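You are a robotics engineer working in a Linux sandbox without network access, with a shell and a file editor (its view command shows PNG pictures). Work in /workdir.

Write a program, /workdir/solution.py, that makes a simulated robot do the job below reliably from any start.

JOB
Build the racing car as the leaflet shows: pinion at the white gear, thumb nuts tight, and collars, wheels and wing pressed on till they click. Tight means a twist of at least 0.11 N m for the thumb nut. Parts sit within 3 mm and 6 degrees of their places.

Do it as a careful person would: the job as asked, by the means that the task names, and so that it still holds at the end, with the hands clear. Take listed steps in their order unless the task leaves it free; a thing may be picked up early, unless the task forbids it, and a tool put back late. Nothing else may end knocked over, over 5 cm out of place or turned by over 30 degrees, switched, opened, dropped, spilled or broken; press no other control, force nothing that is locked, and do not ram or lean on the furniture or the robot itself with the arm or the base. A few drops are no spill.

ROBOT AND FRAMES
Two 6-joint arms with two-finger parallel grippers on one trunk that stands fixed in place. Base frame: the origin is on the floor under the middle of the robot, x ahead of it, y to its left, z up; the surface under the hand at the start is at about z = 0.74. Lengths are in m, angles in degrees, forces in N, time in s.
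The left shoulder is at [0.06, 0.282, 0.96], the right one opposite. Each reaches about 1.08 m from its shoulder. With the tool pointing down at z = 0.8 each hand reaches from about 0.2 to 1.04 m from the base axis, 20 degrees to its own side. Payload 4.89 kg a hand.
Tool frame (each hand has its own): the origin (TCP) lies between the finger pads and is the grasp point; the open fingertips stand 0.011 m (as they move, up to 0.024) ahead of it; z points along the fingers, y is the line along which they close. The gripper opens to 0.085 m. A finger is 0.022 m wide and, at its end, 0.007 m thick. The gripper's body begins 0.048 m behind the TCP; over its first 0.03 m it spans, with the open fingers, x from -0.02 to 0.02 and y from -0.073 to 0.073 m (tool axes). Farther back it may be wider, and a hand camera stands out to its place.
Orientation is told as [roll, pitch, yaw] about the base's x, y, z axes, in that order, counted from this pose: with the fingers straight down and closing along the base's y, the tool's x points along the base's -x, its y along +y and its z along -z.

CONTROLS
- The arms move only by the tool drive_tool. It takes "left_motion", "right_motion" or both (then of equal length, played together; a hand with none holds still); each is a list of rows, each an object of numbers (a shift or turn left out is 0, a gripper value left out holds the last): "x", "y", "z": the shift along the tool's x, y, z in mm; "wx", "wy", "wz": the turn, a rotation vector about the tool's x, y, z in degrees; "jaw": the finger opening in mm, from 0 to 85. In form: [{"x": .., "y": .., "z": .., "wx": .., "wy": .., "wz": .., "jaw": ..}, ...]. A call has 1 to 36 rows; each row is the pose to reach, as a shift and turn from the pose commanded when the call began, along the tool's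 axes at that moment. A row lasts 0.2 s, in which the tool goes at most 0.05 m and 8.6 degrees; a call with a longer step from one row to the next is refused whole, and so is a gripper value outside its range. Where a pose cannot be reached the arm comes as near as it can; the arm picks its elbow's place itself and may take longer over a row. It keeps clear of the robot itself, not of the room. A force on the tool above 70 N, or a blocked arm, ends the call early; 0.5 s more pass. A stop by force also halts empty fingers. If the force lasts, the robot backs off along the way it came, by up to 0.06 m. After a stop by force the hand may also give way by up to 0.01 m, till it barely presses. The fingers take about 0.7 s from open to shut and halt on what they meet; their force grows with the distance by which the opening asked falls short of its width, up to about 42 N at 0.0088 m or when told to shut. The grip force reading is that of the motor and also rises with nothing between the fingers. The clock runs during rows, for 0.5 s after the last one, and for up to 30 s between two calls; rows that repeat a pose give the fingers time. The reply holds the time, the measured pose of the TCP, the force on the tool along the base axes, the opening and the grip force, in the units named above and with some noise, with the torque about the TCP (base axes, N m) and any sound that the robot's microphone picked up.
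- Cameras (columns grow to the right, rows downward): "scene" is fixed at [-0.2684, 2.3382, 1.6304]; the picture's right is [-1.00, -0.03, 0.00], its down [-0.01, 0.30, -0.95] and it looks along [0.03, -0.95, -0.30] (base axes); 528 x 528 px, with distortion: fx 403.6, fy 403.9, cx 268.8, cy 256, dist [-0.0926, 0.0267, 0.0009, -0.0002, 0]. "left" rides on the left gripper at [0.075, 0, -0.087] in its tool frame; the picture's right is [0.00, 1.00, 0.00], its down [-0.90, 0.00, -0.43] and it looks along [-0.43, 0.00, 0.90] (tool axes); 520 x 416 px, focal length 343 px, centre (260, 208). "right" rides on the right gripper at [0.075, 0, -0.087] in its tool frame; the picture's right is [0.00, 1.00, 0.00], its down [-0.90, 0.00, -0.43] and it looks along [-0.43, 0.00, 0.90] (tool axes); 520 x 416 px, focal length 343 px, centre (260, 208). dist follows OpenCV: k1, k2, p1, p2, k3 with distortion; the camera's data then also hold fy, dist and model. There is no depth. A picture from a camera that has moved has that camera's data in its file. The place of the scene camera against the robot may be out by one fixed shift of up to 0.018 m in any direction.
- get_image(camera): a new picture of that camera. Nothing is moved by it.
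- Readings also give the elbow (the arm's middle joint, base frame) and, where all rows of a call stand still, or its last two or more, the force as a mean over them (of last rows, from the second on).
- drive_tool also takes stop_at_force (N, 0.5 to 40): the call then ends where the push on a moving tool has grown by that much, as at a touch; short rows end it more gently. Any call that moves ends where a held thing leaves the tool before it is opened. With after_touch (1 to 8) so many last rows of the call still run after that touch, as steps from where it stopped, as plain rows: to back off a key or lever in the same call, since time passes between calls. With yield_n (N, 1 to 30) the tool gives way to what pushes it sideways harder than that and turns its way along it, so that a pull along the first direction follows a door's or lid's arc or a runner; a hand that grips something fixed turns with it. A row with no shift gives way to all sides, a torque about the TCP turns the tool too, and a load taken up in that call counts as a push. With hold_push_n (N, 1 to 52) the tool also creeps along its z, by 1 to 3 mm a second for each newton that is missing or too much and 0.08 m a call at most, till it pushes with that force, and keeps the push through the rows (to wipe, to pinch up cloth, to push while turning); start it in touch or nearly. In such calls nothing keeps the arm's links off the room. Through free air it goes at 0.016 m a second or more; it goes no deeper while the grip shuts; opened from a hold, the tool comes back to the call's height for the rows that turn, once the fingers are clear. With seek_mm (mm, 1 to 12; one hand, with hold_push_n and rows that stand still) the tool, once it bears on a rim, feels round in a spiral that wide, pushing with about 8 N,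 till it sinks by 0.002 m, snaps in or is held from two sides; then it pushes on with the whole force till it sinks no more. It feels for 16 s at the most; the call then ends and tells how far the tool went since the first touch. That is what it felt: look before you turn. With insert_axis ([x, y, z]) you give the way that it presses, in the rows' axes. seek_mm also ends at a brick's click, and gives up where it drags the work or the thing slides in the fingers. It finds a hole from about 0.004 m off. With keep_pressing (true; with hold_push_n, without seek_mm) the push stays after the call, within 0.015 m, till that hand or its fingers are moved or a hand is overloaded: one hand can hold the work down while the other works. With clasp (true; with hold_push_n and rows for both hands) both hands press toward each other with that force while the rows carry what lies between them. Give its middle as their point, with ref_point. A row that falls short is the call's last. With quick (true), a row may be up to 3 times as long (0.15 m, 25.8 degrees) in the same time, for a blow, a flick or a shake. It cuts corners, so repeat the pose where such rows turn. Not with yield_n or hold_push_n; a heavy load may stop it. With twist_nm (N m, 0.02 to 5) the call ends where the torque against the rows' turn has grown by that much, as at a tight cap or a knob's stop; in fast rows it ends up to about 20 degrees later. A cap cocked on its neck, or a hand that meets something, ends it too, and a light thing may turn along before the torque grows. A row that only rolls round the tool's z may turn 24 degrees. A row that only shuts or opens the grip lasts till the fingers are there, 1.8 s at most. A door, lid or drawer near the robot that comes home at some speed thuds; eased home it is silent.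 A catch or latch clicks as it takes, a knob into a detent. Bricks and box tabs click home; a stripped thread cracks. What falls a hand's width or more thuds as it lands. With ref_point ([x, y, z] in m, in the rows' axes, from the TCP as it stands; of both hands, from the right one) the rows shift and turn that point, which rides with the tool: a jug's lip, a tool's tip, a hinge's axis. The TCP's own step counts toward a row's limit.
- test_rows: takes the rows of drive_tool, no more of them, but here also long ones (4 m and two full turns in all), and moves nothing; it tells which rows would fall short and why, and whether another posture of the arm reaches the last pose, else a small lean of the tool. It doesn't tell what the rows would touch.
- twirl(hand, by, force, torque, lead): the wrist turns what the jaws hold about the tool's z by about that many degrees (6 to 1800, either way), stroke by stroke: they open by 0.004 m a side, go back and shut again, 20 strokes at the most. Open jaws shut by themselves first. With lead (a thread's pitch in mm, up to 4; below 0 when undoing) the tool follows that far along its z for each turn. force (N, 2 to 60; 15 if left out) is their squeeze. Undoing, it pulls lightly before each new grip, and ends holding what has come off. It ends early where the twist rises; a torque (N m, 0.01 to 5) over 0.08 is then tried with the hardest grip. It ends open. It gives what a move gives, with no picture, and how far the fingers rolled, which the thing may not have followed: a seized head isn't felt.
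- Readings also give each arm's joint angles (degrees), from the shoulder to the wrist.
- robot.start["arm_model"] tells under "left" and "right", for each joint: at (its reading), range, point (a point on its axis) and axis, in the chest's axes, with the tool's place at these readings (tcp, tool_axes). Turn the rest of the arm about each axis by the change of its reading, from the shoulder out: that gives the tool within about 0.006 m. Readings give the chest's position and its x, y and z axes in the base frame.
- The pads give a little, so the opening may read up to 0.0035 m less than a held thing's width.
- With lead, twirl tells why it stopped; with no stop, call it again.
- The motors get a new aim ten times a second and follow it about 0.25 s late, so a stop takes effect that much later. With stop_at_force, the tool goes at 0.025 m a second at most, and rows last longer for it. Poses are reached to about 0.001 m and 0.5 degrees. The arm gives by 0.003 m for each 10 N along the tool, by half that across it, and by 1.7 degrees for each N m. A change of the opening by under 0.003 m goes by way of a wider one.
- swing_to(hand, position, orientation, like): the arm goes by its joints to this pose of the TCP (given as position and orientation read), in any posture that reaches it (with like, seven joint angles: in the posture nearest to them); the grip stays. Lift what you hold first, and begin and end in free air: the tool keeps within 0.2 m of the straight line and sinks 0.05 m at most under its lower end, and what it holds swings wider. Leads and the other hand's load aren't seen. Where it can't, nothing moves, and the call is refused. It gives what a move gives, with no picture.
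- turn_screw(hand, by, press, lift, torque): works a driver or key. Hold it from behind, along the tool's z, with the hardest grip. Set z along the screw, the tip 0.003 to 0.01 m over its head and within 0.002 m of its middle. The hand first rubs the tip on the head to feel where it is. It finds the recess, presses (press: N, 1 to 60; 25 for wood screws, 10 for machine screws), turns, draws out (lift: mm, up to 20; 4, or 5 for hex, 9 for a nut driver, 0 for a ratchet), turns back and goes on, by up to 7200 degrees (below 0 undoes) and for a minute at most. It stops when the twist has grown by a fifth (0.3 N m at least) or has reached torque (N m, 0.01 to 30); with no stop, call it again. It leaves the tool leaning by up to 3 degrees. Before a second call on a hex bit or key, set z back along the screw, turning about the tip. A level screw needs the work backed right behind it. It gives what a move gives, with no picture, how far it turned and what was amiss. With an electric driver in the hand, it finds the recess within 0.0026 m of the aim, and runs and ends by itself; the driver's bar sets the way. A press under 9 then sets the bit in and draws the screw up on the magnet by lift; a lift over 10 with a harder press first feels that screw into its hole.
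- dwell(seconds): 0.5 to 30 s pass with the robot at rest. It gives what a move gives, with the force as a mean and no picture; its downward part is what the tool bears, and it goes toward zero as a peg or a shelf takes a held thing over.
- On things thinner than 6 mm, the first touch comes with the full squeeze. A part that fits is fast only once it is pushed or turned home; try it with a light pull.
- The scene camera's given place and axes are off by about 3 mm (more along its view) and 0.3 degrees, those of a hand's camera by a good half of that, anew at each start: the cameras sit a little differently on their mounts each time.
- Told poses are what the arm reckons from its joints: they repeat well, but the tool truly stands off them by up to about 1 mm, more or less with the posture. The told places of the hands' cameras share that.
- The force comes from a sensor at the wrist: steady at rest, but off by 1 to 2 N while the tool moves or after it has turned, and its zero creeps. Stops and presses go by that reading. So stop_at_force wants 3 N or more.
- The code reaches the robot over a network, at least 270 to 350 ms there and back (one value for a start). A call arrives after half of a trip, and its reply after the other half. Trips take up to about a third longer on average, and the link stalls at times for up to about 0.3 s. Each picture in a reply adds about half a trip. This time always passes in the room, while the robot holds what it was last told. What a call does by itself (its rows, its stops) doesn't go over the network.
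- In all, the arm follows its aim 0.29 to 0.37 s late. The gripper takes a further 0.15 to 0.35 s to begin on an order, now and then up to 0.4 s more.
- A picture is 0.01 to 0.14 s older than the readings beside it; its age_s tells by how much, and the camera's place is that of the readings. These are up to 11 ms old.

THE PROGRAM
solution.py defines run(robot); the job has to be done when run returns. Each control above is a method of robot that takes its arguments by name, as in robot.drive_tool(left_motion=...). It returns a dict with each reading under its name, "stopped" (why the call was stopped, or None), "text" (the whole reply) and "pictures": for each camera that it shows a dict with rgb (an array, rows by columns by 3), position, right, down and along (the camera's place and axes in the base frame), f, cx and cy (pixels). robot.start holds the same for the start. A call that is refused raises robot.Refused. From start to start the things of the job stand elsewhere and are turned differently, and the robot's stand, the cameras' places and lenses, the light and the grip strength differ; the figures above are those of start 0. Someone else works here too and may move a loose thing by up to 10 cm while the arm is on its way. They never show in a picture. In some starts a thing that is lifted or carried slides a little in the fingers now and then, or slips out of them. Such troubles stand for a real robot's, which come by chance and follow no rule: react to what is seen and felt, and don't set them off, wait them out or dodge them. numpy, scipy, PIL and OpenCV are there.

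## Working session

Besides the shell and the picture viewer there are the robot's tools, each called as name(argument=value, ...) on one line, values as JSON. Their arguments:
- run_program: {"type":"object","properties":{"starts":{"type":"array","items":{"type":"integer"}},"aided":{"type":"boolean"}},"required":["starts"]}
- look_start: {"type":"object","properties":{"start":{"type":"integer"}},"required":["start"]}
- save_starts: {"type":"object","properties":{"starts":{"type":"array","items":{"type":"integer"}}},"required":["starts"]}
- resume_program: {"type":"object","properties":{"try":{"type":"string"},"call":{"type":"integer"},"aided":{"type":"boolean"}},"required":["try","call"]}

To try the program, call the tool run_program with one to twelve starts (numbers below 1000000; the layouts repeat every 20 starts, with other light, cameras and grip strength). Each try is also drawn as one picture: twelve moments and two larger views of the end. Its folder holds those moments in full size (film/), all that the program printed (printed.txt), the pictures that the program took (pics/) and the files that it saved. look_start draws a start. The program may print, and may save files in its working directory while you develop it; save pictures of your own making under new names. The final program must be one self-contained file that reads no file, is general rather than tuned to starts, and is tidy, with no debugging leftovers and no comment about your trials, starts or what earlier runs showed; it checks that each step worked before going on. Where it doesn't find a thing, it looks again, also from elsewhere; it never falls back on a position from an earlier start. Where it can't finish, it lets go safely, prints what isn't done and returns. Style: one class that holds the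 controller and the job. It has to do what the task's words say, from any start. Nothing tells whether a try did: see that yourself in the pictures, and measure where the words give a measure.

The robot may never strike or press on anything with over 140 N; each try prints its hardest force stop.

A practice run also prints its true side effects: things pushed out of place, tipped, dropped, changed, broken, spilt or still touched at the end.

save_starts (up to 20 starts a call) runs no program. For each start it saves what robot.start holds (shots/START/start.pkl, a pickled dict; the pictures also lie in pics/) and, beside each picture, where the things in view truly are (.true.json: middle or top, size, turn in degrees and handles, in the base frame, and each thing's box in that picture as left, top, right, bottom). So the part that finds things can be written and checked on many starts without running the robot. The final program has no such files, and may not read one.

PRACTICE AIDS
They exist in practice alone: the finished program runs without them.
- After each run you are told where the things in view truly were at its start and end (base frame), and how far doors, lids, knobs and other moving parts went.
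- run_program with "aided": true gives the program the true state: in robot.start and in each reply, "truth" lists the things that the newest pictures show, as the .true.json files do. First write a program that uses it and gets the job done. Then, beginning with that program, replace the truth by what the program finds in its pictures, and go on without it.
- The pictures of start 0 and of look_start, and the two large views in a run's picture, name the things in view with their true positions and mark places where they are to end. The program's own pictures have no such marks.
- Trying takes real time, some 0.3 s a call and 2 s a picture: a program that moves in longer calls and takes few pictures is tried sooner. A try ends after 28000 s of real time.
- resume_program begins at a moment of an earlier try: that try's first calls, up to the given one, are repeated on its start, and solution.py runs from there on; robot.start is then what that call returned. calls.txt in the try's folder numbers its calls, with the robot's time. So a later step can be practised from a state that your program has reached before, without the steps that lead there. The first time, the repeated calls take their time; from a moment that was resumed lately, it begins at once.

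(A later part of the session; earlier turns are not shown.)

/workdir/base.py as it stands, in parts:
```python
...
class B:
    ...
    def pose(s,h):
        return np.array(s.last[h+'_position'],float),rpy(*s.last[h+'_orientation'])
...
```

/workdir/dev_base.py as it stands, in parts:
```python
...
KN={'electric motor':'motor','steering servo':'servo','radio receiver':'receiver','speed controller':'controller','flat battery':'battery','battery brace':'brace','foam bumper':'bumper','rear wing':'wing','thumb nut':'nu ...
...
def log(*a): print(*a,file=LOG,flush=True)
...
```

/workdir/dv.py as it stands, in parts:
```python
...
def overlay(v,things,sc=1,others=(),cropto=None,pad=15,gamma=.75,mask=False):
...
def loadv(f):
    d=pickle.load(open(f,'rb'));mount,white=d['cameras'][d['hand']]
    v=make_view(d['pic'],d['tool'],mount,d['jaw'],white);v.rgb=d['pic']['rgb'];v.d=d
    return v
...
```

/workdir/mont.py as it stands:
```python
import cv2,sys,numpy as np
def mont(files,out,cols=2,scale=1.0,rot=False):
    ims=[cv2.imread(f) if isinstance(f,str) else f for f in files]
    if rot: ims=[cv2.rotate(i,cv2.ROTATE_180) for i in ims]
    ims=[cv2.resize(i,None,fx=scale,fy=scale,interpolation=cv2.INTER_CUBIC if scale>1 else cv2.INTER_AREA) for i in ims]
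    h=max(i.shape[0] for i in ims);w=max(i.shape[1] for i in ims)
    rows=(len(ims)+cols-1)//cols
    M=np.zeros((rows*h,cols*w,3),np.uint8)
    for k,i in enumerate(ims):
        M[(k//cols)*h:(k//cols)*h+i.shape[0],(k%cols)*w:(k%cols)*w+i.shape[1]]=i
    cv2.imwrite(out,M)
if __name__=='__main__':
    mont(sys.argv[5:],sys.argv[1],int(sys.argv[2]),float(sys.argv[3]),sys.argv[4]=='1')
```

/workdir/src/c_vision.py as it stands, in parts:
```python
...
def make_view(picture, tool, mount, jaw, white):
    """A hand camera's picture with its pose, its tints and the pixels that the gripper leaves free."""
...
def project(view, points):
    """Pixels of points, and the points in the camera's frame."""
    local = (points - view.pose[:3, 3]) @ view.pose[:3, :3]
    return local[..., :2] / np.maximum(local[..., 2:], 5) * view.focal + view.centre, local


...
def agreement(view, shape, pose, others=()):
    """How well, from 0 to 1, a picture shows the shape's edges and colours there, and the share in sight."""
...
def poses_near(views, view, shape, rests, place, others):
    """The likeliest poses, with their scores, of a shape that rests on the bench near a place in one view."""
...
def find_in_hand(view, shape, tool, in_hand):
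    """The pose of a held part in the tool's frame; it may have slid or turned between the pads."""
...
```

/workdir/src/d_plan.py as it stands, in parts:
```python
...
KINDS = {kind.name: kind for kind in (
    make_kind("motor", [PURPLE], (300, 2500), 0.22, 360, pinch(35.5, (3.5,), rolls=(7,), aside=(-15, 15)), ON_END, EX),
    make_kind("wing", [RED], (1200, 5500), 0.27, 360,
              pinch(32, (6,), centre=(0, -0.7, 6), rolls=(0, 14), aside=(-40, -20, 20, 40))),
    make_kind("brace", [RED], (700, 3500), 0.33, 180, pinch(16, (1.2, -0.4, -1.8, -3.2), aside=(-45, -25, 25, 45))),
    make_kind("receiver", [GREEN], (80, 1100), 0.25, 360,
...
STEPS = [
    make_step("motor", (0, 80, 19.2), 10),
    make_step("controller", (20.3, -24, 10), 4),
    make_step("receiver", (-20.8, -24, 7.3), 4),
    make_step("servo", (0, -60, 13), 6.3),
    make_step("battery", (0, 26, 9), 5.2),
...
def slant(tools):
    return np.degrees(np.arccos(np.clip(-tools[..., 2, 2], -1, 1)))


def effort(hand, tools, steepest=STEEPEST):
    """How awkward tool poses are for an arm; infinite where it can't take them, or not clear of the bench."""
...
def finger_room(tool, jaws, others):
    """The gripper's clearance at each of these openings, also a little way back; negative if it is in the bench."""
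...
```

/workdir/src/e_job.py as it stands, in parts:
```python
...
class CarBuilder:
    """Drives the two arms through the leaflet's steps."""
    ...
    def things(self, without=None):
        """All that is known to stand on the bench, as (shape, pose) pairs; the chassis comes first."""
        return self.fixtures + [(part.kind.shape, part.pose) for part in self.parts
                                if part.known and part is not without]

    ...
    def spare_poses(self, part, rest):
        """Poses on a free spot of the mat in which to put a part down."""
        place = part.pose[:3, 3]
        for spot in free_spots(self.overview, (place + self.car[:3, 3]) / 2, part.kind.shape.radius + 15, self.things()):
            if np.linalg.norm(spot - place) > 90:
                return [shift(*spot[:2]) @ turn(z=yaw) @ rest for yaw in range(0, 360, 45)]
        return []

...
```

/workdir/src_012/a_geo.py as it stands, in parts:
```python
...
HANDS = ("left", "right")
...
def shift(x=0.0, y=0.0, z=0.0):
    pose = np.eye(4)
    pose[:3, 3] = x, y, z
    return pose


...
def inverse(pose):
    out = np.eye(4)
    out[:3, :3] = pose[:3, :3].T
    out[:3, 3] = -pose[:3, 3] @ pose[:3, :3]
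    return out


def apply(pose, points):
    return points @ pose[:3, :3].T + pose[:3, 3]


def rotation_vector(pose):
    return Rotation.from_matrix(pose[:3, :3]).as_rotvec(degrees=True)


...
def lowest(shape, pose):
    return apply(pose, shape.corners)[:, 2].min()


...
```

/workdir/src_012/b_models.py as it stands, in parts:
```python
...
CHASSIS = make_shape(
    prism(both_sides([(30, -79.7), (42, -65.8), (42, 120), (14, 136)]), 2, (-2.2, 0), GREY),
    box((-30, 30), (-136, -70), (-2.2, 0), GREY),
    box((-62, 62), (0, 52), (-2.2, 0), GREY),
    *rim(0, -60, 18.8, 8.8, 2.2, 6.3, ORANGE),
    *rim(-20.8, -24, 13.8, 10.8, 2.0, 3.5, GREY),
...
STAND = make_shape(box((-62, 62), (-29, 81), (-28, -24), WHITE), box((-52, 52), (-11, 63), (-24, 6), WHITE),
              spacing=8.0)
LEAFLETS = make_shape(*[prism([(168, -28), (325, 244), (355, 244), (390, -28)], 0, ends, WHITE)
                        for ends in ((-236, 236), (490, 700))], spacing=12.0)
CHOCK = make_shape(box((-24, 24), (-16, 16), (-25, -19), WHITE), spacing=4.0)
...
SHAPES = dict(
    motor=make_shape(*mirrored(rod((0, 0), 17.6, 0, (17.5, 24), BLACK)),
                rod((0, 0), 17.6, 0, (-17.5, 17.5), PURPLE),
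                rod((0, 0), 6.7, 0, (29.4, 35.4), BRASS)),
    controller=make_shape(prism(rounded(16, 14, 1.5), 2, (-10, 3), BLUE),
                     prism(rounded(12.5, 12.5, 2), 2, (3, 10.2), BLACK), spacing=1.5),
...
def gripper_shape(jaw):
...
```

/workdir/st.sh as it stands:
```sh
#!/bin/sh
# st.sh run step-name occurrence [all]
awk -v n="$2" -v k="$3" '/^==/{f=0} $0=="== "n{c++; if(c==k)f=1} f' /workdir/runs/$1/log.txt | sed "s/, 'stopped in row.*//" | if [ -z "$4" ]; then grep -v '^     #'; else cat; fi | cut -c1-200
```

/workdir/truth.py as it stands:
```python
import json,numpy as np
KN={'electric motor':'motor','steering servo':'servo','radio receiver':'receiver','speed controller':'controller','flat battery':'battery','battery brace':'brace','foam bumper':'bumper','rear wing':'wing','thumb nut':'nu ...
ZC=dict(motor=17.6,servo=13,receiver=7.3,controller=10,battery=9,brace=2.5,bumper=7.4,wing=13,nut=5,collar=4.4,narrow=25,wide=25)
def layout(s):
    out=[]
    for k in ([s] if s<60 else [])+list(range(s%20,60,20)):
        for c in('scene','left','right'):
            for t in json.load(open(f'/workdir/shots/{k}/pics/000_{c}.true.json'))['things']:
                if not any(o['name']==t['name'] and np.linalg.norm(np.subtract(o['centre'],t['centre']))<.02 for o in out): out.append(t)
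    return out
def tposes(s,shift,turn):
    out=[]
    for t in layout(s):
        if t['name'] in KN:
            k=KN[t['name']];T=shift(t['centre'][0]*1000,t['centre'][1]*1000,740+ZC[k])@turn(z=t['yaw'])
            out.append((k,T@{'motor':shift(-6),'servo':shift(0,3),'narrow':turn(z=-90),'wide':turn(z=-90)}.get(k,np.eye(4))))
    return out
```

run_program(starts=[100,103,107,109], aided=true)

```text
start 100: the program ran to its end; ended at 1882 s after 703 calls; force stops 0; side effects: none; picture: runs/013_start100/film.png
truly, at the start (base frame, m): electric motor middle [0.756, 0.263, 0.758], turned -116.0 degrees; steering servo middle [0.684, 0.335, 0.755], turned 44.0 degrees; radio receiver middle [0.795, 0.088, 0.747], turned 12.0 degrees; speed controller middle [0.502, -0.113, 0.75], turned 149.0 degrees; flat battery middle [0.79, -0.158, 0.749], turned 85.0 degrees; battery brace middle [0.829, -0.402, 0.746], turned 160.0 degrees; foam bumper middle [0.886, 0.304, 0.748], turned -54.0 degrees; rear wing middle [0.871, 0.166, 0.753], turned -91.0 degrees; thumb nut middle [0.719, -0.234, 0.745], turned 96.0 degrees; post collar middle [0.699, 0.216, 0.744], turned 159.0 degrees; narrow foam wheel middle [0.562, 0.131, 0.765], turned -151.0 degrees; wide foam wheel middle [0.803, 0.152, 0.765], turned -161.0 degrees; thumb nut middle [0.902, -0.321, 0.745], turned -119.0 degrees; post collar middle [0.668, -0.362, 0.744], turned -175.0 degrees; narrow foam wheel middle [0.561, -0.171, 0.765], turned -10.0 degrees; wide foam wheel middle [0.797, -0.251, 0.765], turned 10.0 degrees
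truly, at the end (base frame, m): electric motor middle [0.806, -0.044, 0.787], turned -91.0 degrees; steering servo middle [0.663, -0.04, 0.783], turned -90.0 degrees; radio receiver middle [0.699, 0.136, 0.75], turned 106.0 degrees; speed controller middle [0.694, -0.06, 0.781], turned 90.0 degrees; flat battery middle [0.752, -0.039, 0.777], turned 90.0 degrees; battery brace middle [0.752, -0.039, 0.792], turned -90.0 degrees; foam bumper middle [0.603, -0.04, 0.775], turned -90.0 degrees; rear wing middle [0.868, -0.036, 0.75], turned -69.0 degrees; thumb nut middle [0.715, -0.156, 0.749], turned 91.0 degrees; post collar middle [0.624, -0.024, 0.776], turned 131.0 degrees; narrow foam wheel middle [0.562, 0.131, 0.765], turned -151.0 degrees; wide foam wheel middle [0.803, 0.152, 0.765], turned -161.0 degrees; narrow foam wheel middle [0.635, -0.109, 0.783], turned 0.0 degrees; wide foam wheel middle [0.831, -0.104, 0.783], turned 0.0 degrees; racing car leaflet middle [0.999, -0.029, 0.873], turned -90.0 degrees; chock middle [0.798, -0.251, 0.744], turned -80.0 degrees
motor ok thrown search
controller ok thrown search relay jam regrip gone search jam4
receiver FAILED thrown search relay4
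servo ok thrown search relay
battery ok thrown search
brace ok thrown search
nut FAILED thrown search relay search2
bumper ok thrown search
collar FAILED thrown search4
narrow ok thrown search
wide ok thrown search
wing FAILED thrown search4

start 103: the program ran to its end; ended at 2321 s after 937 calls; force stops 0; side effects: none; picture: runs/013_start103/film.png
truly, at the start (base frame, m): electric motor middle [0.517, 0.301, 0.758], turned -106.0 degrees; steering servo middle [0.432, 0.155, 0.755], turned -136.0 degrees; radio receiver middle [0.857, 0.263, 0.747], turned 107.0 degrees; flat battery middle [0.636, -0.409, 0.749], turned -139.0 degrees; battery brace middle [0.391, -0.176, 0.746], turned 16.0 degrees; foam bumper middle [0.633, 0.349, 0.748], turned -8.0 degrees; rear wing middle [0.766, 0.179, 0.753], turned -92.0 degrees; thumb nut middle [0.814, -0.417, 0.745], turned 103.0 degrees; post collar middle [0.548, 0.188, 0.744], turned -89.0 degrees; narrow foam wheel middle [0.506, 0.095, 0.765], turned -180.0 degrees; wide foam wheel middle [0.7, 0.212, 0.765], turned 172.0 degrees; thumb nut middle [0.709, -0.321, 0.745], turned 24.0 degrees; post collar middle [0.545, -0.241, 0.744], turned -124.0 degrees; narrow foam wheel middle [0.652, -0.232, 0.765], turned -1.0 degrees; wide foam wheel middle [0.73, -0.186, 0.765], turned 7.0 degrees; chock middle [0.652, -0.232, 0.744], turned -91.0 degrees
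truly, at the end (base frame, m): electric motor middle [0.706, -0.045, 0.787], turned -90.0 degrees; steering servo middle [0.563, -0.039, 0.783], turned -90.0 degrees; radio receiver middle [0.613, -0.005, 0.78], turned -91.0 degrees; speed controller middle [0.602, -0.059, 0.778], turned -91.0 degrees; flat battery middle [0.663, -0.08, 0.794], turned 107.0 degrees; battery brace middle [0.595, 0.055, 0.761], turned 76.0 degrees; foam bumper middle [0.504, -0.038, 0.775], turned -90.0 degrees; rear wing middle [0.755, -0.041, 0.823], turned -90.0 degrees; narrow foam wheel middle [0.506, 0.095, 0.765], turned -180.0 degrees; wide foam wheel middle [0.7, 0.212, 0.765], turned 172.0 degrees; post collar middle [0.504, -0.061, 0.788], turned -113.0 degrees; narrow foam wheel middle [0.534, -0.108, 0.783], turned 180.0 degrees; wide foam wheel middle [0.719, -0.119, 0.761], turned 43.0 degrees; racing car leaflet middle [0.897, -0.04, 0.873], turned -90.0 degrees; racing car chassis middle [0.626, -0.04, 0.792], turned -90.0 degrees; chock middle [0.735, -0.193, 0.744], turned -95.0 degrees
motor FAILED thrown search4
controller ok pick-failed gone search thrown search
receiver FAILED thrown search-failed
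servo ok thrown search regrip
battery FAILED thrown search gone search gone search gone search gone
brace FAILED thrown search regrip4
nut FAILED thrown search regrip4
bumper FAILED thrown search4
collar ok thrown search regrip
narrow ok thrown search jam
wide FAILED thrown search pick-failed4
wing ok thrown search jam14 regrip jam5

start 107: the program ran to its end; ended at 2199 s after 813 calls; force stops 0; side effects: none; picture: runs/013_start107/film.png
truly, at the start (base frame, m): electric motor middle [0.759, 0.382, 0.758], turned 80.0 degrees; steering servo middle [0.582, 0.12, 0.755], turned 85.0 degrees; radio receiver middle [0.518, 0.301, 0.747], turned -91.0 degrees; speed controller middle [0.737, -0.183, 0.75], turned 88.0 degrees; flat battery middle [0.768, -0.102, 0.749], turned 167.0 degrees; battery brace middle [0.742, -0.367, 0.746], turned 156.0 degrees; foam bumper middle [0.726, 0.119, 0.748], turned -159.0 degrees; rear wing middle [0.871, 0.244, 0.753], turned -89.0 degrees; thumb nut middle [0.89, -0.227, 0.745], turned 162.0 degrees; post collar middle [0.447, 0.162, 0.744], turned -41.0 degrees; narrow foam wheel middle [0.665, 0.202, 0.765], turned -171.0 degrees; wide foam wheel middle [0.802, 0.249, 0.765], turned 174.0 degrees; thumb nut middle [0.852, -0.379, 0.745], turned -51.0 degrees; post collar middle [0.566, -0.255, 0.744], turned -15.0 degrees; narrow foam wheel middle [0.659, -0.221, 0.765], turned -18.0 degrees; wide foam wheel middle [0.807, -0.234, 0.765], turned -26.0 degrees
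truly, at the end (base frame, m): electric motor middle [0.806, 0.006, 0.787], turned -90.0 degrees; steering servo middle [0.663, 0.01, 0.783], turned -90.0 degrees; radio receiver middle [0.615, 0.251, 0.75], turned 1.0 degrees; speed controller middle [0.701, -0.01, 0.778], turned 90.0 degrees; flat battery middle [0.741, -0.021, 0.794], turned -100.0 degrees; battery brace middle [0.813, -0.092, 0.754], turned 131.0 degrees; foam bumper middle [0.617, 0.043, 0.784], turned 99.0 degrees; rear wing middle [0.877, 0.037, 0.75], turned -98.0 degrees; narrow foam wheel middle [0.639, 0.325, 0.762], turned 90.0 degrees; wide foam wheel middle [0.802, 0.249, 0.765], turned 174.0 degrees; thumb nut middle [0.852, -0.379, 0.745], turned -51.0 degrees; post collar middle [0.566, -0.255, 0.744], turned -15.0 degrees; narrow foam wheel middle [0.635, -0.059, 0.783], turned -180.0 degrees; wide foam wheel middle [0.831, -0.054, 0.783], turned 0.0 degrees; racing car chassis middle [0.726, 0.011, 0.792], turned -90.0 degrees; racing car leaflet middle [0.997, 0.01, 0.873], turned -90.0 degrees
motor ok thrown search3 relay
controller ok thrown search
receiver FAILED pick-failed gone search relay3
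servo ok thrown search
battery FAILED thrown search4
brace FAILED thrown search4
nut FAILED search relay search2 thrown search regrip
bumper FAILED thrown search4
collar ok thrown search jam7 regrip jam2
narrow ok thrown search
wide ok thrown search
wing FAILED thrown search4

start 109: the program ran to its end; ended at 1862 s after 694 calls; force stops 0; side effects: pan nut on the floor; picture: runs/013_start109/film.png
truly, at the start (base frame, m): electric motor middle [0.462, 0.072, 0.758], turned 78.0 degrees; steering servo middle [0.686, 0.016, 0.755], turned -8.0 degrees; radio receiver middle [0.601, 0.184, 0.747], turned -164.0 degrees; speed controller middle [0.608, -0.351, 0.75], turned 178.0 degrees; flat battery middle [0.384, -0.155, 0.749], turned 128.0 degrees; battery brace middle [0.529, -0.471, 0.746], turned -21.0 degrees; foam bumper middle [0.589, 0.281, 0.748], turned -89.0 degrees; rear wing middle [0.744, 0.185, 0.753], turned -4.0 degrees; thumb nut middle [0.733, -0.307, 0.745], turned -170.0 degrees; narrow foam wheel middle [0.548, 0.067, 0.765], turned -179.0 degrees; wide foam wheel middle [0.702, 0.087, 0.765], turned -167.0 degrees; thumb nut middle [0.683, -0.27, 0.745], turned 51.0 degrees; narrow foam wheel middle [0.519, -0.234, 0.765], turned 22.0 degrees; wide foam wheel middle [0.672, -0.329, 0.765], turned 36.0 degrees; chock middle [0.64, 0.115, 0.744], turned -90.0 degrees; chock middle [0.702, 0.087, 0.744], turned -77.0 degrees
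truly, at the end (base frame, m): electric motor middle [0.706, -0.095, 0.787], turned -90.0 degrees; steering servo middle [0.563, -0.089, 0.783], turned -89.0 degrees; radio receiver middle [0.604, -0.068, 0.781], turned -128.0 degrees; speed controller middle [0.601, -0.109, 0.778], turned -90.0 degrees; flat battery middle [0.652, -0.089, 0.777], turned -90.0 degrees; battery brace middle [0.613, -0.153, 0.773], turned -104.0 degrees; foam bumper middle [0.496, -0.037, 0.773], turned 133.0 degrees; rear wing middle [0.684, -0.089, 0.8], turned 90.0 degrees; thumb nut middle [0.733, -0.307, 0.745], turned -170.0 degrees; narrow foam wheel middle [0.548, 0.067, 0.765], turned -179.0 degrees; wide foam wheel middle [0.702, 0.087, 0.765], turned -167.0 degrees; post collar middle [0.504, -0.111, 0.788], turned 8.0 degrees; narrow foam wheel middle [0.535, -0.158, 0.783], turned -180.0 degrees; wide foam wheel middle [0.73, -0.154, 0.783], turned 0.0 degrees; racing car chassis middle [0.626, -0.089, 0.792], turned -90.0 degrees; chock middle [0.516, -0.234, 0.744], turned -69.0 degrees
motor ok thrown search
controller ok thrown search regrip
receiver FAILED thrown search4
servo ok thrown search
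battery ok thrown search pick-failed jam2
brace FAILED thrown search4
nut FAILED thrown search-failed
bumper FAILED thrown search4
collar ok thrown search regrip gone search
narrow ok thrown search
wide ok thrown search
wing FAILED thrown search4
```

```bash
cd /workdir; f(){ ./st.sh 013_start$1 $2 1 | grep -v '!!\|find_in_hand\|push' | sed 's/  */ /g; s/\.0\b//g' | head -${3:-9} | cut -c1-150; }; f 100 receiver 12; f 107 receiver 14; f 100 nut 12; f 100 collar 5; f 100 wing 5; f 103 motor 5; f 103 receiver 5;  f 103 battery 5; f 103 brace 7
```

```text
== receiver
 refine True [ 0.2 0.2 -0. -0. -0. -0.1] 0.49 true-est [ 0.3 0.5 -0.3] yaw 12/12.1 tilt 0
 grip left cost 6.6 w 20 slant 0 relay False cam [-1. 0. -0.] [-0. 0. 24.4]
 find_askew [(0.6, [699, 136, 749, -75, 57, -58]), (0.6, [699, 136, 749, 61, 80, 82])]
 found [-176.6 -26.8 -18.2 -89.4 -12.5 12.5] true-est [ 0.1 -0.3 0.1] yaw 106/-74 tilt 90
 refine True [ 0. 0. 0.2 0. -0.4 0. ] 0.63 true-est [-0.1 -0.4 0.1] yaw 106/-73.7 tilt 90
 refine True [ 0.3 0.3 -0. -0. -0. -97.9] 0.59 true-est [-0.2 0.3 -0.5] yaw 159/-97.9 tilt 0
 grip left cost 4.5 w 14 slant 0 relay True cam [-0. -1. -0.] [ 0. 0. 21.9]
 refine True [ 0.1 0. -0.2 0. -0.3 0. ] 0.62 true-est [ 0. -0.2 0.1] yaw 106/-73.3 tilt 90
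 refine True [ 0. -0.2 -0. 0. 0. 29.4] 0.59 true-est [ 0.2 0. -0.5] yaw 167/-60.6 tilt 0
 grip left cost 4.4 w 14 slant 0 relay True cam [-0.9 -0.5 -0. ] [ 0. 0. 21.9]
 refine True [ -0.3 0. -0.2 -0. -179.2 0. ] 0.53 true-est [ 0.3 -0.5 0.1] yaw 106/105.9 tilt 90
== receiver
 refine True [ 0.1 0.1 0. 0. -0. -0.6] 0.47 true-est [ 1. 0.3 -0.3] yaw -91/-91.3 tilt 0
 grip left cost 5.3 w 20 slant 0 relay False cam [-1. 0. -0.] [-0. 0. 24.4]
 refine False [0. 0. 0. 0. 0. 0.] 0.00 true-est [ 12. -83.7 -0.3] yaw -89/-91.3 tilt 0
 find_askew [(0.57, [529, 216, 747, 128, -126, -2]), (0.57, [529, 216, 747, -129, 124, 0])]
 found [-206.5 -197.5 -21. 178.7 1.8 -1.1] true-est [0. 0.8 0.2] yaw -89/-88.9 tilt 0
 refine True [-0.1 -0.8 -0. -0. 0. -0.7] 0.72 true-est [-0.7 0.8 0.2] yaw -89/-88.2 tilt 0
 grip left cost 24.9 w 26 slant 44 relay True cam [0. 0.7 0.7] [-4.2 0. 28.3]
 refine True [-0.4 0. -0.3 0. 0.6 -0. ] 0.69 true-est [0.4 0.7 0.1] yaw 1/0.6 tilt 90
 refine True [-0.3 0. 0. -0. 0. -0.1] 0.82 true-est [0.2 0.2 0.1] yaw -171/99.2 tilt 90
 grip left cost 4.6 w 44 slant 0 relay True cam [-1. 0. -0.] [ 0. 0. 14.2]
 refine True [ 0.4 -0. -0.7 0. -179. 0. ] 0.61 true-est [-0. -0. 0.1] yaw 1/-178.3 tilt 90
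 refine True [ -0.8 0. -1.3 -0. 179.1 -0. ] 0.70 true-est [-0.9 1.3 0.1] yaw 1/0.7 tilt 90
 refine True [ -0.9 -0. -1.5 -0. 179.9 0. ] 0.58 true-est [ 0.1 -0.3 0.1] yaw 1/-179.4 tilt 90
== nut
 refine True [ 0.3 -0.7 -0. -0. 0. 153.7] 0.73 true-est [-0. 0.8 -0.1] yaw 96/153.7 tilt 0
 grip right cost 5.4 w 17 slant 0 relay False cam [ 0.5 -0.9 -0. ] [ 0. 0. 21.8]
 find_askew [(0.64, [753, -95, 801, -179, -6, -3]), (0.64, [753, -95, 801, 99, 149, 3])]
 found [ 54.7 26.8 32.8 -121.5 -130.4 -0.9] true-est [-0.6 0.8 1.1] yaw 51/4.1 tilt 0
 refine True [ -0.1 -1.6 0. 2.5 -1.1 -83.1] 0.67 true-est [-0.4 -0.8 1.1] yaw 51/87.2 tilt 0
 grip right cost 26.8 w 17 slant 62 relay True cam [-0. -0.5 -0.9] [-0. 0. 23.4]
 refine True [ -6.3 -0. 0.2 0. -178.9 0. ] 0.60 true-est [-0.2 0.3 0.8] yaw 91/-88.9 tilt 90
 find_askew [(0.48, [715, -157, 748, 70, -72, -68]), (0.47, [715, -157, 748, 28, -90, -27])]
 found [116.8 -10.8 -19.9 3.1 125.9 125.9] true-est [-0. 1. 0.8] yaw 91/87.2 tilt 90
 refine True [ 0.4 -0. 0. -0. -178.6 -0. ] 0.55 true-est [-0.1 0.7 0.8] yaw 91/-91.4 tilt 90
 find_askew [(0.48, [715, -157, 748, 32, -89, -30]), (0.48, [715, -157, 748, 71, -72, -67])]
== collar
 refine True [ -0.1 0.8 -0. 0. 0. -46.7] 0.51 true-est [ 0.5 0.6 -0.5] yaw -180/88.3 tilt 0
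 grip left cost 4.8 w 14 slant 0 relay False cam [-0.5 -0.9 -0. ] [ 0. 0. 21.9]
 find_askew [(0.46, [624, -24, 779, 151, -7, -35]), (0.46, [624, -24, 779, -11, 36, 41])]
 found [ -16.3 -101.2 11.1 106.9 96.9 -0.3] true-est [ 0.5 -0. -3.2] yaw 131/-11.4 tilt 176
== wing
 refine True [-0.4 0.2 0. -0. -0. 0. ] 0.48 true-est [-1.5 -0.1 -0. ] yaw -91/-90.5 tilt 0
 grip left cost 10.6 w 32 slant 16 relay False cam [-1. 0. -0.1] [ 0.8 -0.8 23.6]
 find_askew [(0.3, [872, -35, 756, 119, -83, -28])]
 found [ -5. 146.2 -12.4 139.5 24.9 10. ] true-est [-4. -0.9 -5.6] yaw -69/-69.4 tilt 170
== motor
 refine True [ 0.1 0. 0. 0. -0. -0.9] 0.60 true-est [0.5 0.8 0.4] yaw -106/-105.7 tilt 0
 grip left cost 5.1 w 35.5 slant 7 relay False cam [-1. 0. -0.] [-0. 0. 19.8]
 find_askew [(0.44, [706, -41, 786, 104, -103, -39]), (0.43, [706, -41, 786, -127, 126, -2])]
 found [ 1.1 80. 18.6 139.1 0.4 -0.1] true-est [0.5 0.5 0.8] yaw -90/-89.8 tilt 22
== receiver
 refine True [ 0.1 0.4 -0. -0. -0. -0.4] 0.40 true-est [ 0.5 -0.6 -0.3] yaw 107/106.9 tilt 0
 grip left cost 7.1 w 20 slant 0 relay False cam [ 1. -0. -0.] [-0. 0. 24.4]
 find_askew []
 find_askew []
== battery
 refine True [-0.2 -0.3 0. -0. -0. 0.1] 0.85 true-est [ 0.2 -0.2 -0. ] yaw -139/41.3 tilt 0
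 grip right cost 4.7 w 47 slant 0 relay False cam [-1. 0. -0.] [-33. 0. 19.8]
 find_askew [(0.79, [662, -77, 793, 40, 60, 96]), (0.57, [663, -80, 791, -52, 40, -63])]
 found [ 37. 36.7 25.5 16.4 -84. -139.8] true-est [-0.2 -0.4 0.9] yaw 109/109.7 tilt 62
== brace
 refine True [ -0. 0.3 0. -0. -0. -179.2] 0.68 true-est [ 0.1 -0.4 0.4] yaw 16/-163.6 tilt 0
 grip right cost 3.2 w 16 slant 0 relay False cam [ 1. -0. -0.] [ 0. 0. 23.3]
 find_askew [(0.51, [593, 36, 763, -13, 14, 83]), (0.49, [593, 36, 763, -9, -21, -94])]
 found [-76.1 -33. -4.3 -26.9 0.7 171.5] true-est [ 0.3 -0.3 -0.2] yaw 83/83.5 tilt 18
 refine True [-0.5 -0.3 -0.2 0. 0. -0.2] 0.63 true-est [ 0. 0.3 -0.2] yaw 83/83.3 tilt 18
 grip left cost 6 w 16 slant 18 relay False cam [-1. 0. -0.] [ 0. 0. 23.3]
```

```bash
cd /workdir && cat >> dv.py <<'E'
import re
def builder(r,n):
    r='/workdir/runs/'+r;v=loadv(f'{r}/v{n:03d}.pkl');d=v.d;b=CarBuilder(SimpleNamespace(start={}));b.car=d['car'];b.cameras=d['cameras']
    b.fixtures=[(s,b.car) for s in (CHASSIS,STAND,LEAFLETS)];b.chocks=[(CHOCK,P) for P in d['chocks']]
    b.parts=[SimpleNamespace(kind=KINDS[k],pose=P,known=kn,views=[],step=None if st is None else STEPS[st]) for k,P,kn,st in d['parts']]
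    for f in sorted(glob.glob(r+'/v*.pkl'))[:8]:
        e=pickle.load(open(f,'rb'));m,w=d['cameras'][e['hand']];b.overview.append(make_view(e['pic'],e['tool'],m,e['jaw'],w))
    return b,v
def steplog(r,name,k=0):
    t=open(f'/workdir/runs/{r}/log.txt').read();return [x for x in t.split('== ') if x.startswith(name)][k]
def refine_n(r,name,k=0):
    t=steplog(r,name,k);return [int(x) for x in re.findall(r'#(\d+) photo \w+\n   refine',t[t.index('found'):])]
def search_views(r,name,k=0):
    t=steplog(r,name,k);ns=[int(x) for x in re.findall(r'#(\d+) photo',t[:t.index('find_askew')])][-4:]
    return [loadv(f'/workdir/runs/{r}/v{n:03d}.pkl') for n in ns],ns[0]
E
cat > t13.py <<'E'
from dv import *
for s,name in ((100,'receiver'),(109,'receiver'),(107,'battery'),(107,'brace'),(109,'brace'),(103,'bumper'),(107,'bumper'),(109,'bumper'),(107,'wing'),(109,'wing')):
    r=f'013_start{s}';b,v=builder(r,refine_n(r,name)[0]);p=[p for p in b.parts if p.kind.name==name][0];k=p.kind
    oth=b.things(p);picks=p.pose@k.symmetries[:,None]@k.grips
    e=np.minimum(*[effort(h,picks) for h in HANDS]);ok=list(zip(*np.nonzero(np.isfinite(e))))
    ok=ok[::max(1,len(ok)//150)]
    rooms=np.array([finger_room(picks[i],(k.grip_widths[i[1]],k.grip_widths[i[1]]+6),oth) for i in ok])
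    L=inverse(b.car)@p.pose
    print(s,name,L[:3,3].round(),'up',L[:3,2],'n',len(ok),'free',(rooms>.8).sum(),'spare',len(b.spare_poses(p,k.rests[0][0])),re.findall(r'true-est.*',steplog(r,name).split('found')[1])[0],flush=True)
E
python t13.py; for s in 103 107 109; do ./st.sh 013_start$s collar 1 | grep "sits\|find_in_hand" | sed -n '1p;$p'; done;  ./st.sh 013_start103 nut 1 | grep -v '!!' | sed -n 4,12p | cut -c1-150; ./st.sh 013_start103 brace 1 all| grep -A12 'slant 18' | head -14 | cut -c1-150
```

```text
100 receiver [-177.  -27.  -18.] up [-0.27  0.96  0.  ] n 179 free 62 spare 8 true-est [ 0.1 -0.3  0.1] yaw 106.0/-74.0 tilt 90
109 receiver [-23. -17.  13.] up [0.65 0.72 0.24] n 158 free 16 spare 8 true-est [-0.3  0.2  1.5] yaw -129.0/-128.3 tilt 78
107 battery [39. 17. 25.] up [-0.5  -0.77  0.4 ] n 44 free 0 spare 0 true-est [ 0.8  0.8 -0.2] yaw -123.0/57.2 tilt 66
107 brace [89. 75. -5.] up [-0.01 -0.4  -0.92] n 195 free 36 spare 0 true-est [ 0.9  0.7 -2.2] yaw 132.0/-48.9 tilt 164
109 brace [ 63. -10.   4.] up [-0.03 -0.88  0.48] n 187 free 0 spare 0 true-est [ 0.3 -0.2  0.5] yaw -105.0/-104.7 tilt 57
103 bumper [  -0. -123.   39.] up [ 0.    0.29 -0.96] n 183 free 176 spare 8 true-est [ 0.5 -0.5  0.2] yaw -90.0/-89.8 tilt 17
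   find_in_hand [ 0.3 -0.  -0.3] [ 0.  -8.3  0. ] 0.24
   sits True [ 0.2  0.4  0.1  2.   0.8 -0. ] 0.57 true-est [ 0.4 -0.4  0.4] yaw -112.0/-90.0 tilt 0
   find_in_hand [-0.6  0.  -0.1] [-0.  -0.3  0. ] 0.22
   sits True [-0.1 -0.   0.3  0.4  0.7  0.1] 0.69 
   find_in_hand [-6.9  0.   8.5] [ 0.  -6.6 -0. ] 0.49
   sits True [ 0.7  0.2  0.3  0.3 -0.1  0.1] 0.66 true-est [ 0.8 -1.2  0.5] yaw 8.0/-89.9 tilt 0
   find_askew [(0.4, [535.0, -203.0, 754.0, -0.0, -4.0, -95.0])]
   found [162.7 -90.  -22.5   0.   -0.   90. ] true-est [ 0.5  0.3 -0.1] yaw -162.0/-0.0 tilt 0
   refine True [ -0.1  -0.4   0.   -0.   -0.  -43.3] 0.74 true-est [ 0.5  0.8 -0.1] yaw -162.0/-43.3 tilt 0
   grip right cost 4.1 w 17 slant 0 relay False cam [ 0.5 -0.9 -0. ] [ 0.   0.  21.8]
   find_in_hand [ 0.1  0.  -0. ] [-0.  0. -0.] 0.44
   refine True [  0.5   0.4  -0.   -0.   -0.  -19.7] 0.72 true-est [ 0.6  0.5 -0.1] yaw 167.0/-109.7 tilt 0
   grip right cost 4.4 w 17 slant 0 relay False cam [ 0.5 -0.9 -0. ] [ 0.   0.  21.8]
   find_in_hand [-0.1  0.   0. ] [0.  0.1 0. ] 0.47
   refine True [ 0.6  0.9  0.   0.  -0.  -7.8] 0.67 true-est [ 0.1  0.6 -0.1] yaw 174.0/-97.8 tilt 0
   grip left cost 6.0 w 16 slant 18 relay False cam [-1.  0. -0.] [ 0.   0.  23.3]
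     #375 t=1025.5 drive l 2  p=[-103.1  -30.6   79.2] F=[ 3.6 -0.2  0.4] w=30.1 
     #376 t=1027.0 drive l 3  p=[-95.9 -30.7  60.7] F=[ 4.4  0.5 -0.2] w=30.1 
     #377 t=1030.0 drive l 10 [8] p=[-83.2 -32.3  18.5] F=[-0.5  0.   1.2] w=30.1 
     #378 t=1031.8 drive l 2  p=[-82.2 -31.8  18.6] F=[-0.5 -0.1  1.3] w=16.1 
     #379 t=1033.9 drive l 6 [14] p=[-83.1 -32.4  39.8] F=[ 0.2 -0.5 -2. ] w=16.1 
     #380 t=1040.7 drive l 29  p=[ 0.7 25.9 78.5] F=[-5.6  0.2  2.5] w=16.1 
     #381 photo left
   find_in_hand [-0.8  0.  -0.1] [ 0.  -0.   0.1] 0.61
     #382 t=1042.8 drive l 4 [8] p=[ 0.8 25.8 77.1] F=[-0.6  0.4  1. ] w=16.1 {'stopped': 'touch row 3 '
  !! regrip
     #383 t=1050.2 drive l 30  p=[-83.2 -32.8  43.8] F=[ 5.9  0.  -0.8] w=16.1 
     #384 t=1052.4 drive l 6 [8] p=[-82.3 -31.4  24.4] F=[ 0.3  0.1 -0.3] w=16.1 
--Traceback (most recent call last):
  File "/workdir/t13.py", line 9, in <module>
    print(s,name,L[:3,3].round(),'up',L[:3,2],'n',len(ok),'free',(rooms>.8).sum(),'spare',len(b.spare_poses(p,k.rests[0][0])),re.findall(r'true-est.*',steplog(r,name).split('found')[1])[0],flush=True)
                                                                                                                              ~~~~~~~~~~~~~~~~~~~~~~~~~~~~~~~~~~~~~~~~~~~~~~~~~~~~~~~~~~~^^^
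IndexError: list index out of range
```

```bash
cd /workdir && cat > t13.py <<'E'
from dv import *
r='013_start100';name='receiver';b,v=builder(r,refine_n(r,name)[0]);p=[p for p in b.parts if p.kind.name==name][0];k=p.kind
oth=b.things(p);goals=b.spare_poses(p,k.rests[0][0]);print(goals[0][:3,3])
for g in range(len(k.grips)):
    if k.proper[g] and k.grip_widths[g]==26:
        T=p.pose@k.grips[g];Q=np.array(goals)@k.grips[g]
        if slant(T)<62 and slant(Q[0])<62:
            e=effort('left',Q);print(round(slant(T)),round(slant(Q[0])),inverse(k.grips[g])[:3,3],np.round([effort('left',T),e.min(),finger_room(T,(26,32),oth),finger_room(Q[e.argmin()],(26,31),oth),lowest(gripper_shape(26),Q[0])-740],1))
E
python t13.py | head -20; cat > t14.py <<'E'
from dv import *
ims=[]
for s,name in ((103,'collar'),(109,'collar'),(109,'controller'),(103,'servo')):
    r=f'013_start{s}';t=steplog(r,name);n=int(re.findall(r'#(\d+) photo \w+\n   find_in_hand',t)[0]);v=loadv(f'runs/{r}/v{n:03d}.pkl');d=v.d;sh=SHAPES[name]
    ih=find_in_hand(v,sh,d['tool'],d['in_hand'])
    tr=min((x for x in d['truth'] if KN.get(x['name'])==name),key=lambda x:np.linalg.norm(np.array(x['centre'])*1000-d['tool'][:3,3]),default=None)
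    print(name,(ih-d['in_hand'])[:3,3],rotation_vector(ih@inverse(d['in_hand'])),tr and (apply(inverse(d['tool']),np.array(tr['centre'])*1000)-d['in_hand'][:3,3],tr['tilt']),np.round(agreement(v,sh,d['tool']@ih),2),np.round(agreement(v,sh,d['tool']@d['in_hand']),2))
    ims+=[overlay(v,[(sh,d['tool']@x)],3,cropto=(sh,d['tool']@ih),pad=25) for x in (d['in_hand'],ih)]
cv2.imwrite('o.png',np.vstack([np.hstack(ims[::2]),np.hstack(ims[1::2])]))
E
python t14.py
```

```text
[615.   75.  747.3]
30 60 [ 0.   -0.   22.07] [  5.1   5.8  20.7  -1.  -23.2]
45 45 [-0.    0.   22.07] [ 6.4  4.2  1.3 -1.   0.1]
60 30 [ 0.   -0.   22.07] [  inf   3.6 -15.6  16.1   1.8]
52 38 [ 0.   -0.   22.07] [ 8.   3.9 -6.4 -1.   0.9]
38 52 [-0.    0.   22.07] [ 5.6  5.4 10.2 -1.  -3.2]
30 60 [-0.    0.   24.07] [  5.1   5.8  22.3  -1.  -22.2]
45 45 [-0.    0.   24.07] [ 6.5  4.2  2.8 -1.6  1.5]
60 30 [ 0.   -0.   24.07] [  inf   3.6 -14.5  16.1   3.6]
52 38 [ 0.   -0.   24.07] [ 8.   3.9 -4.7  7.   2.5]
38 52 [-0.   -0.   24.07] [ 5.6  5.4 11.6 -1.  -2. ]
30 60 [-0.    0.   26.07] [  5.1   5.8  23.8  -1.  -21.2]
45 45 [-0.    0.   26.07] [ 6.5  4.2  4.5 -1.6  2.9]
60 30 [ 0.    0.   26.07] [  inf   3.6 -13.5  16.1   5.3]
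52 38 [ 0.   -0.   26.07] [ 8.1  3.9 -3.8  7.   4.1]
38 52 [ 0.   -0.   26.07] [ 5.6  5.4 13.  -1.  -0.8]
60 30 [-0.   -0.   22.07] [ inf  4.5 -1.   4.3  1.8]
45 45 [ 0.    0.   22.07] [ 8.   5.1  0.4 -1.   0.1]
30 60 [-0.    0.   22.07] [ 6.5  5.7 19.3 -1.  -1.4]
52 38 [ 0.    0.   22.07] [ 9.6  4.8 -1.  -1.   0.9]
collar [ 0.28 -0.01 -0.27] [ 0.   -8.35  0.  ] (array([ 0.1 , -0.32, -1.46]), 4) [0.24 0.56] [0.2  0.56]
collar [-6.86  0.    8.54] [ 0.   -6.62 -0.  ] (array([-0.16,  0.48, -0.23]), 0) [0.49 0.58] [0.4  0.54]
controller [ 0.25 -0.02 -2.15] [ 0.02  6.19 -0.08] (array([-0.6 ,  0.55, -1.77]), 5) [0.33 0.76] [0.21 0.82]
servo [-10.21   0.03   9.33] [  0.01 -21.47  -0.  ] (array([ 1.68, -1.05, -0.72]), 13) [0.21 0.93] [0.12 0.84]
```

View /workdir/o.png

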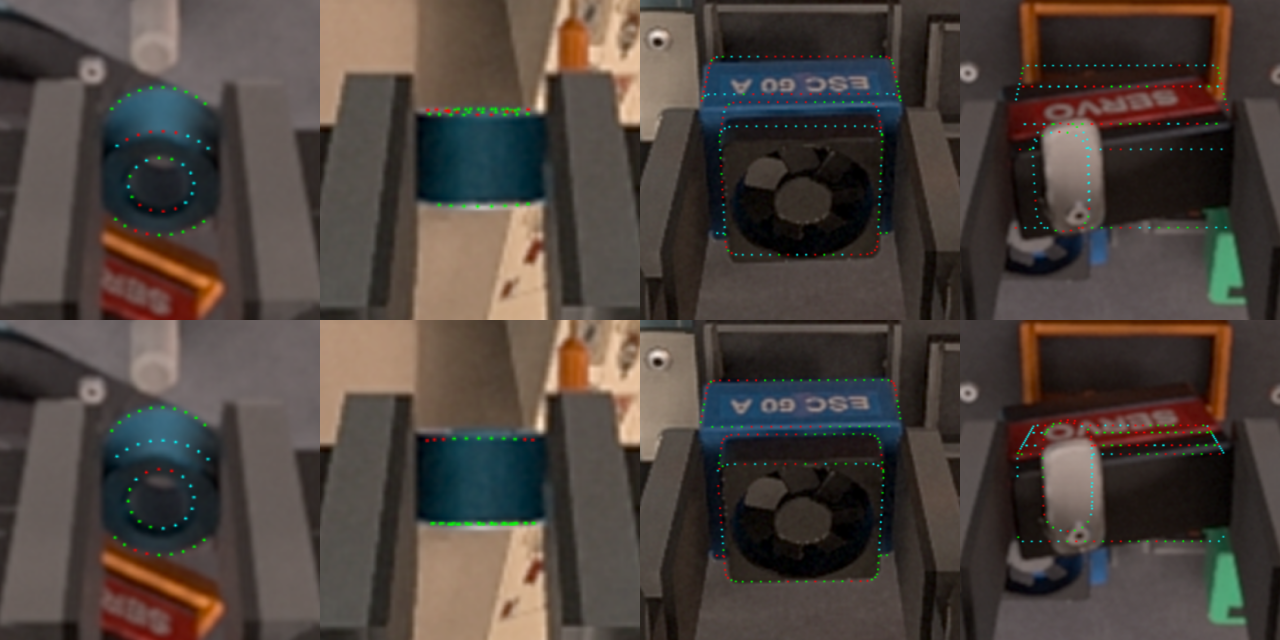

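```bash
cd /workdir && cat > t14.py <<'E'
from dv import *
ims=[]
def rect(v,P,face):
    g=np.mgrid[-16:16:.125,-16:16:.125];Q=np.dstack([g[1],-g[0],0*g[0]])
    px=project(v,apply(P@face,Q))[0].astype(np.float32)
    return cv2.remap(v.rgb[:,:,::-1],px,None,cv2.INTER_CUBIC)
for r in ('013_start100','013_start107','012_start1','012_start2'):
    t=steplog(r,'receiver');n=int(re.findall(r'#(\d+) photo \w+\n   refine',t)[0]);v=loadv(f'runs/{r}/v{n:03d}.pkl');sh=SHAPES['receiver']
    P=[p[1] for p in v.d['parts'] if p[0]=='receiver'][0]
    P=max(poses_near([v],v,sh,KINDS['receiver'].rests[:1],P[:3,3],()),key=first)[1]
    ims.append(np.vstack([rect(v,P,shift(z=7.3)),cv2.resize(overlay(v,[(sh,P)],4,cropto=(sh,P),pad=6),(256,256))]))
cv2.imwrite('o.png',np.hstack(ims))
E
python t14.py
```

```text
(no output)
```

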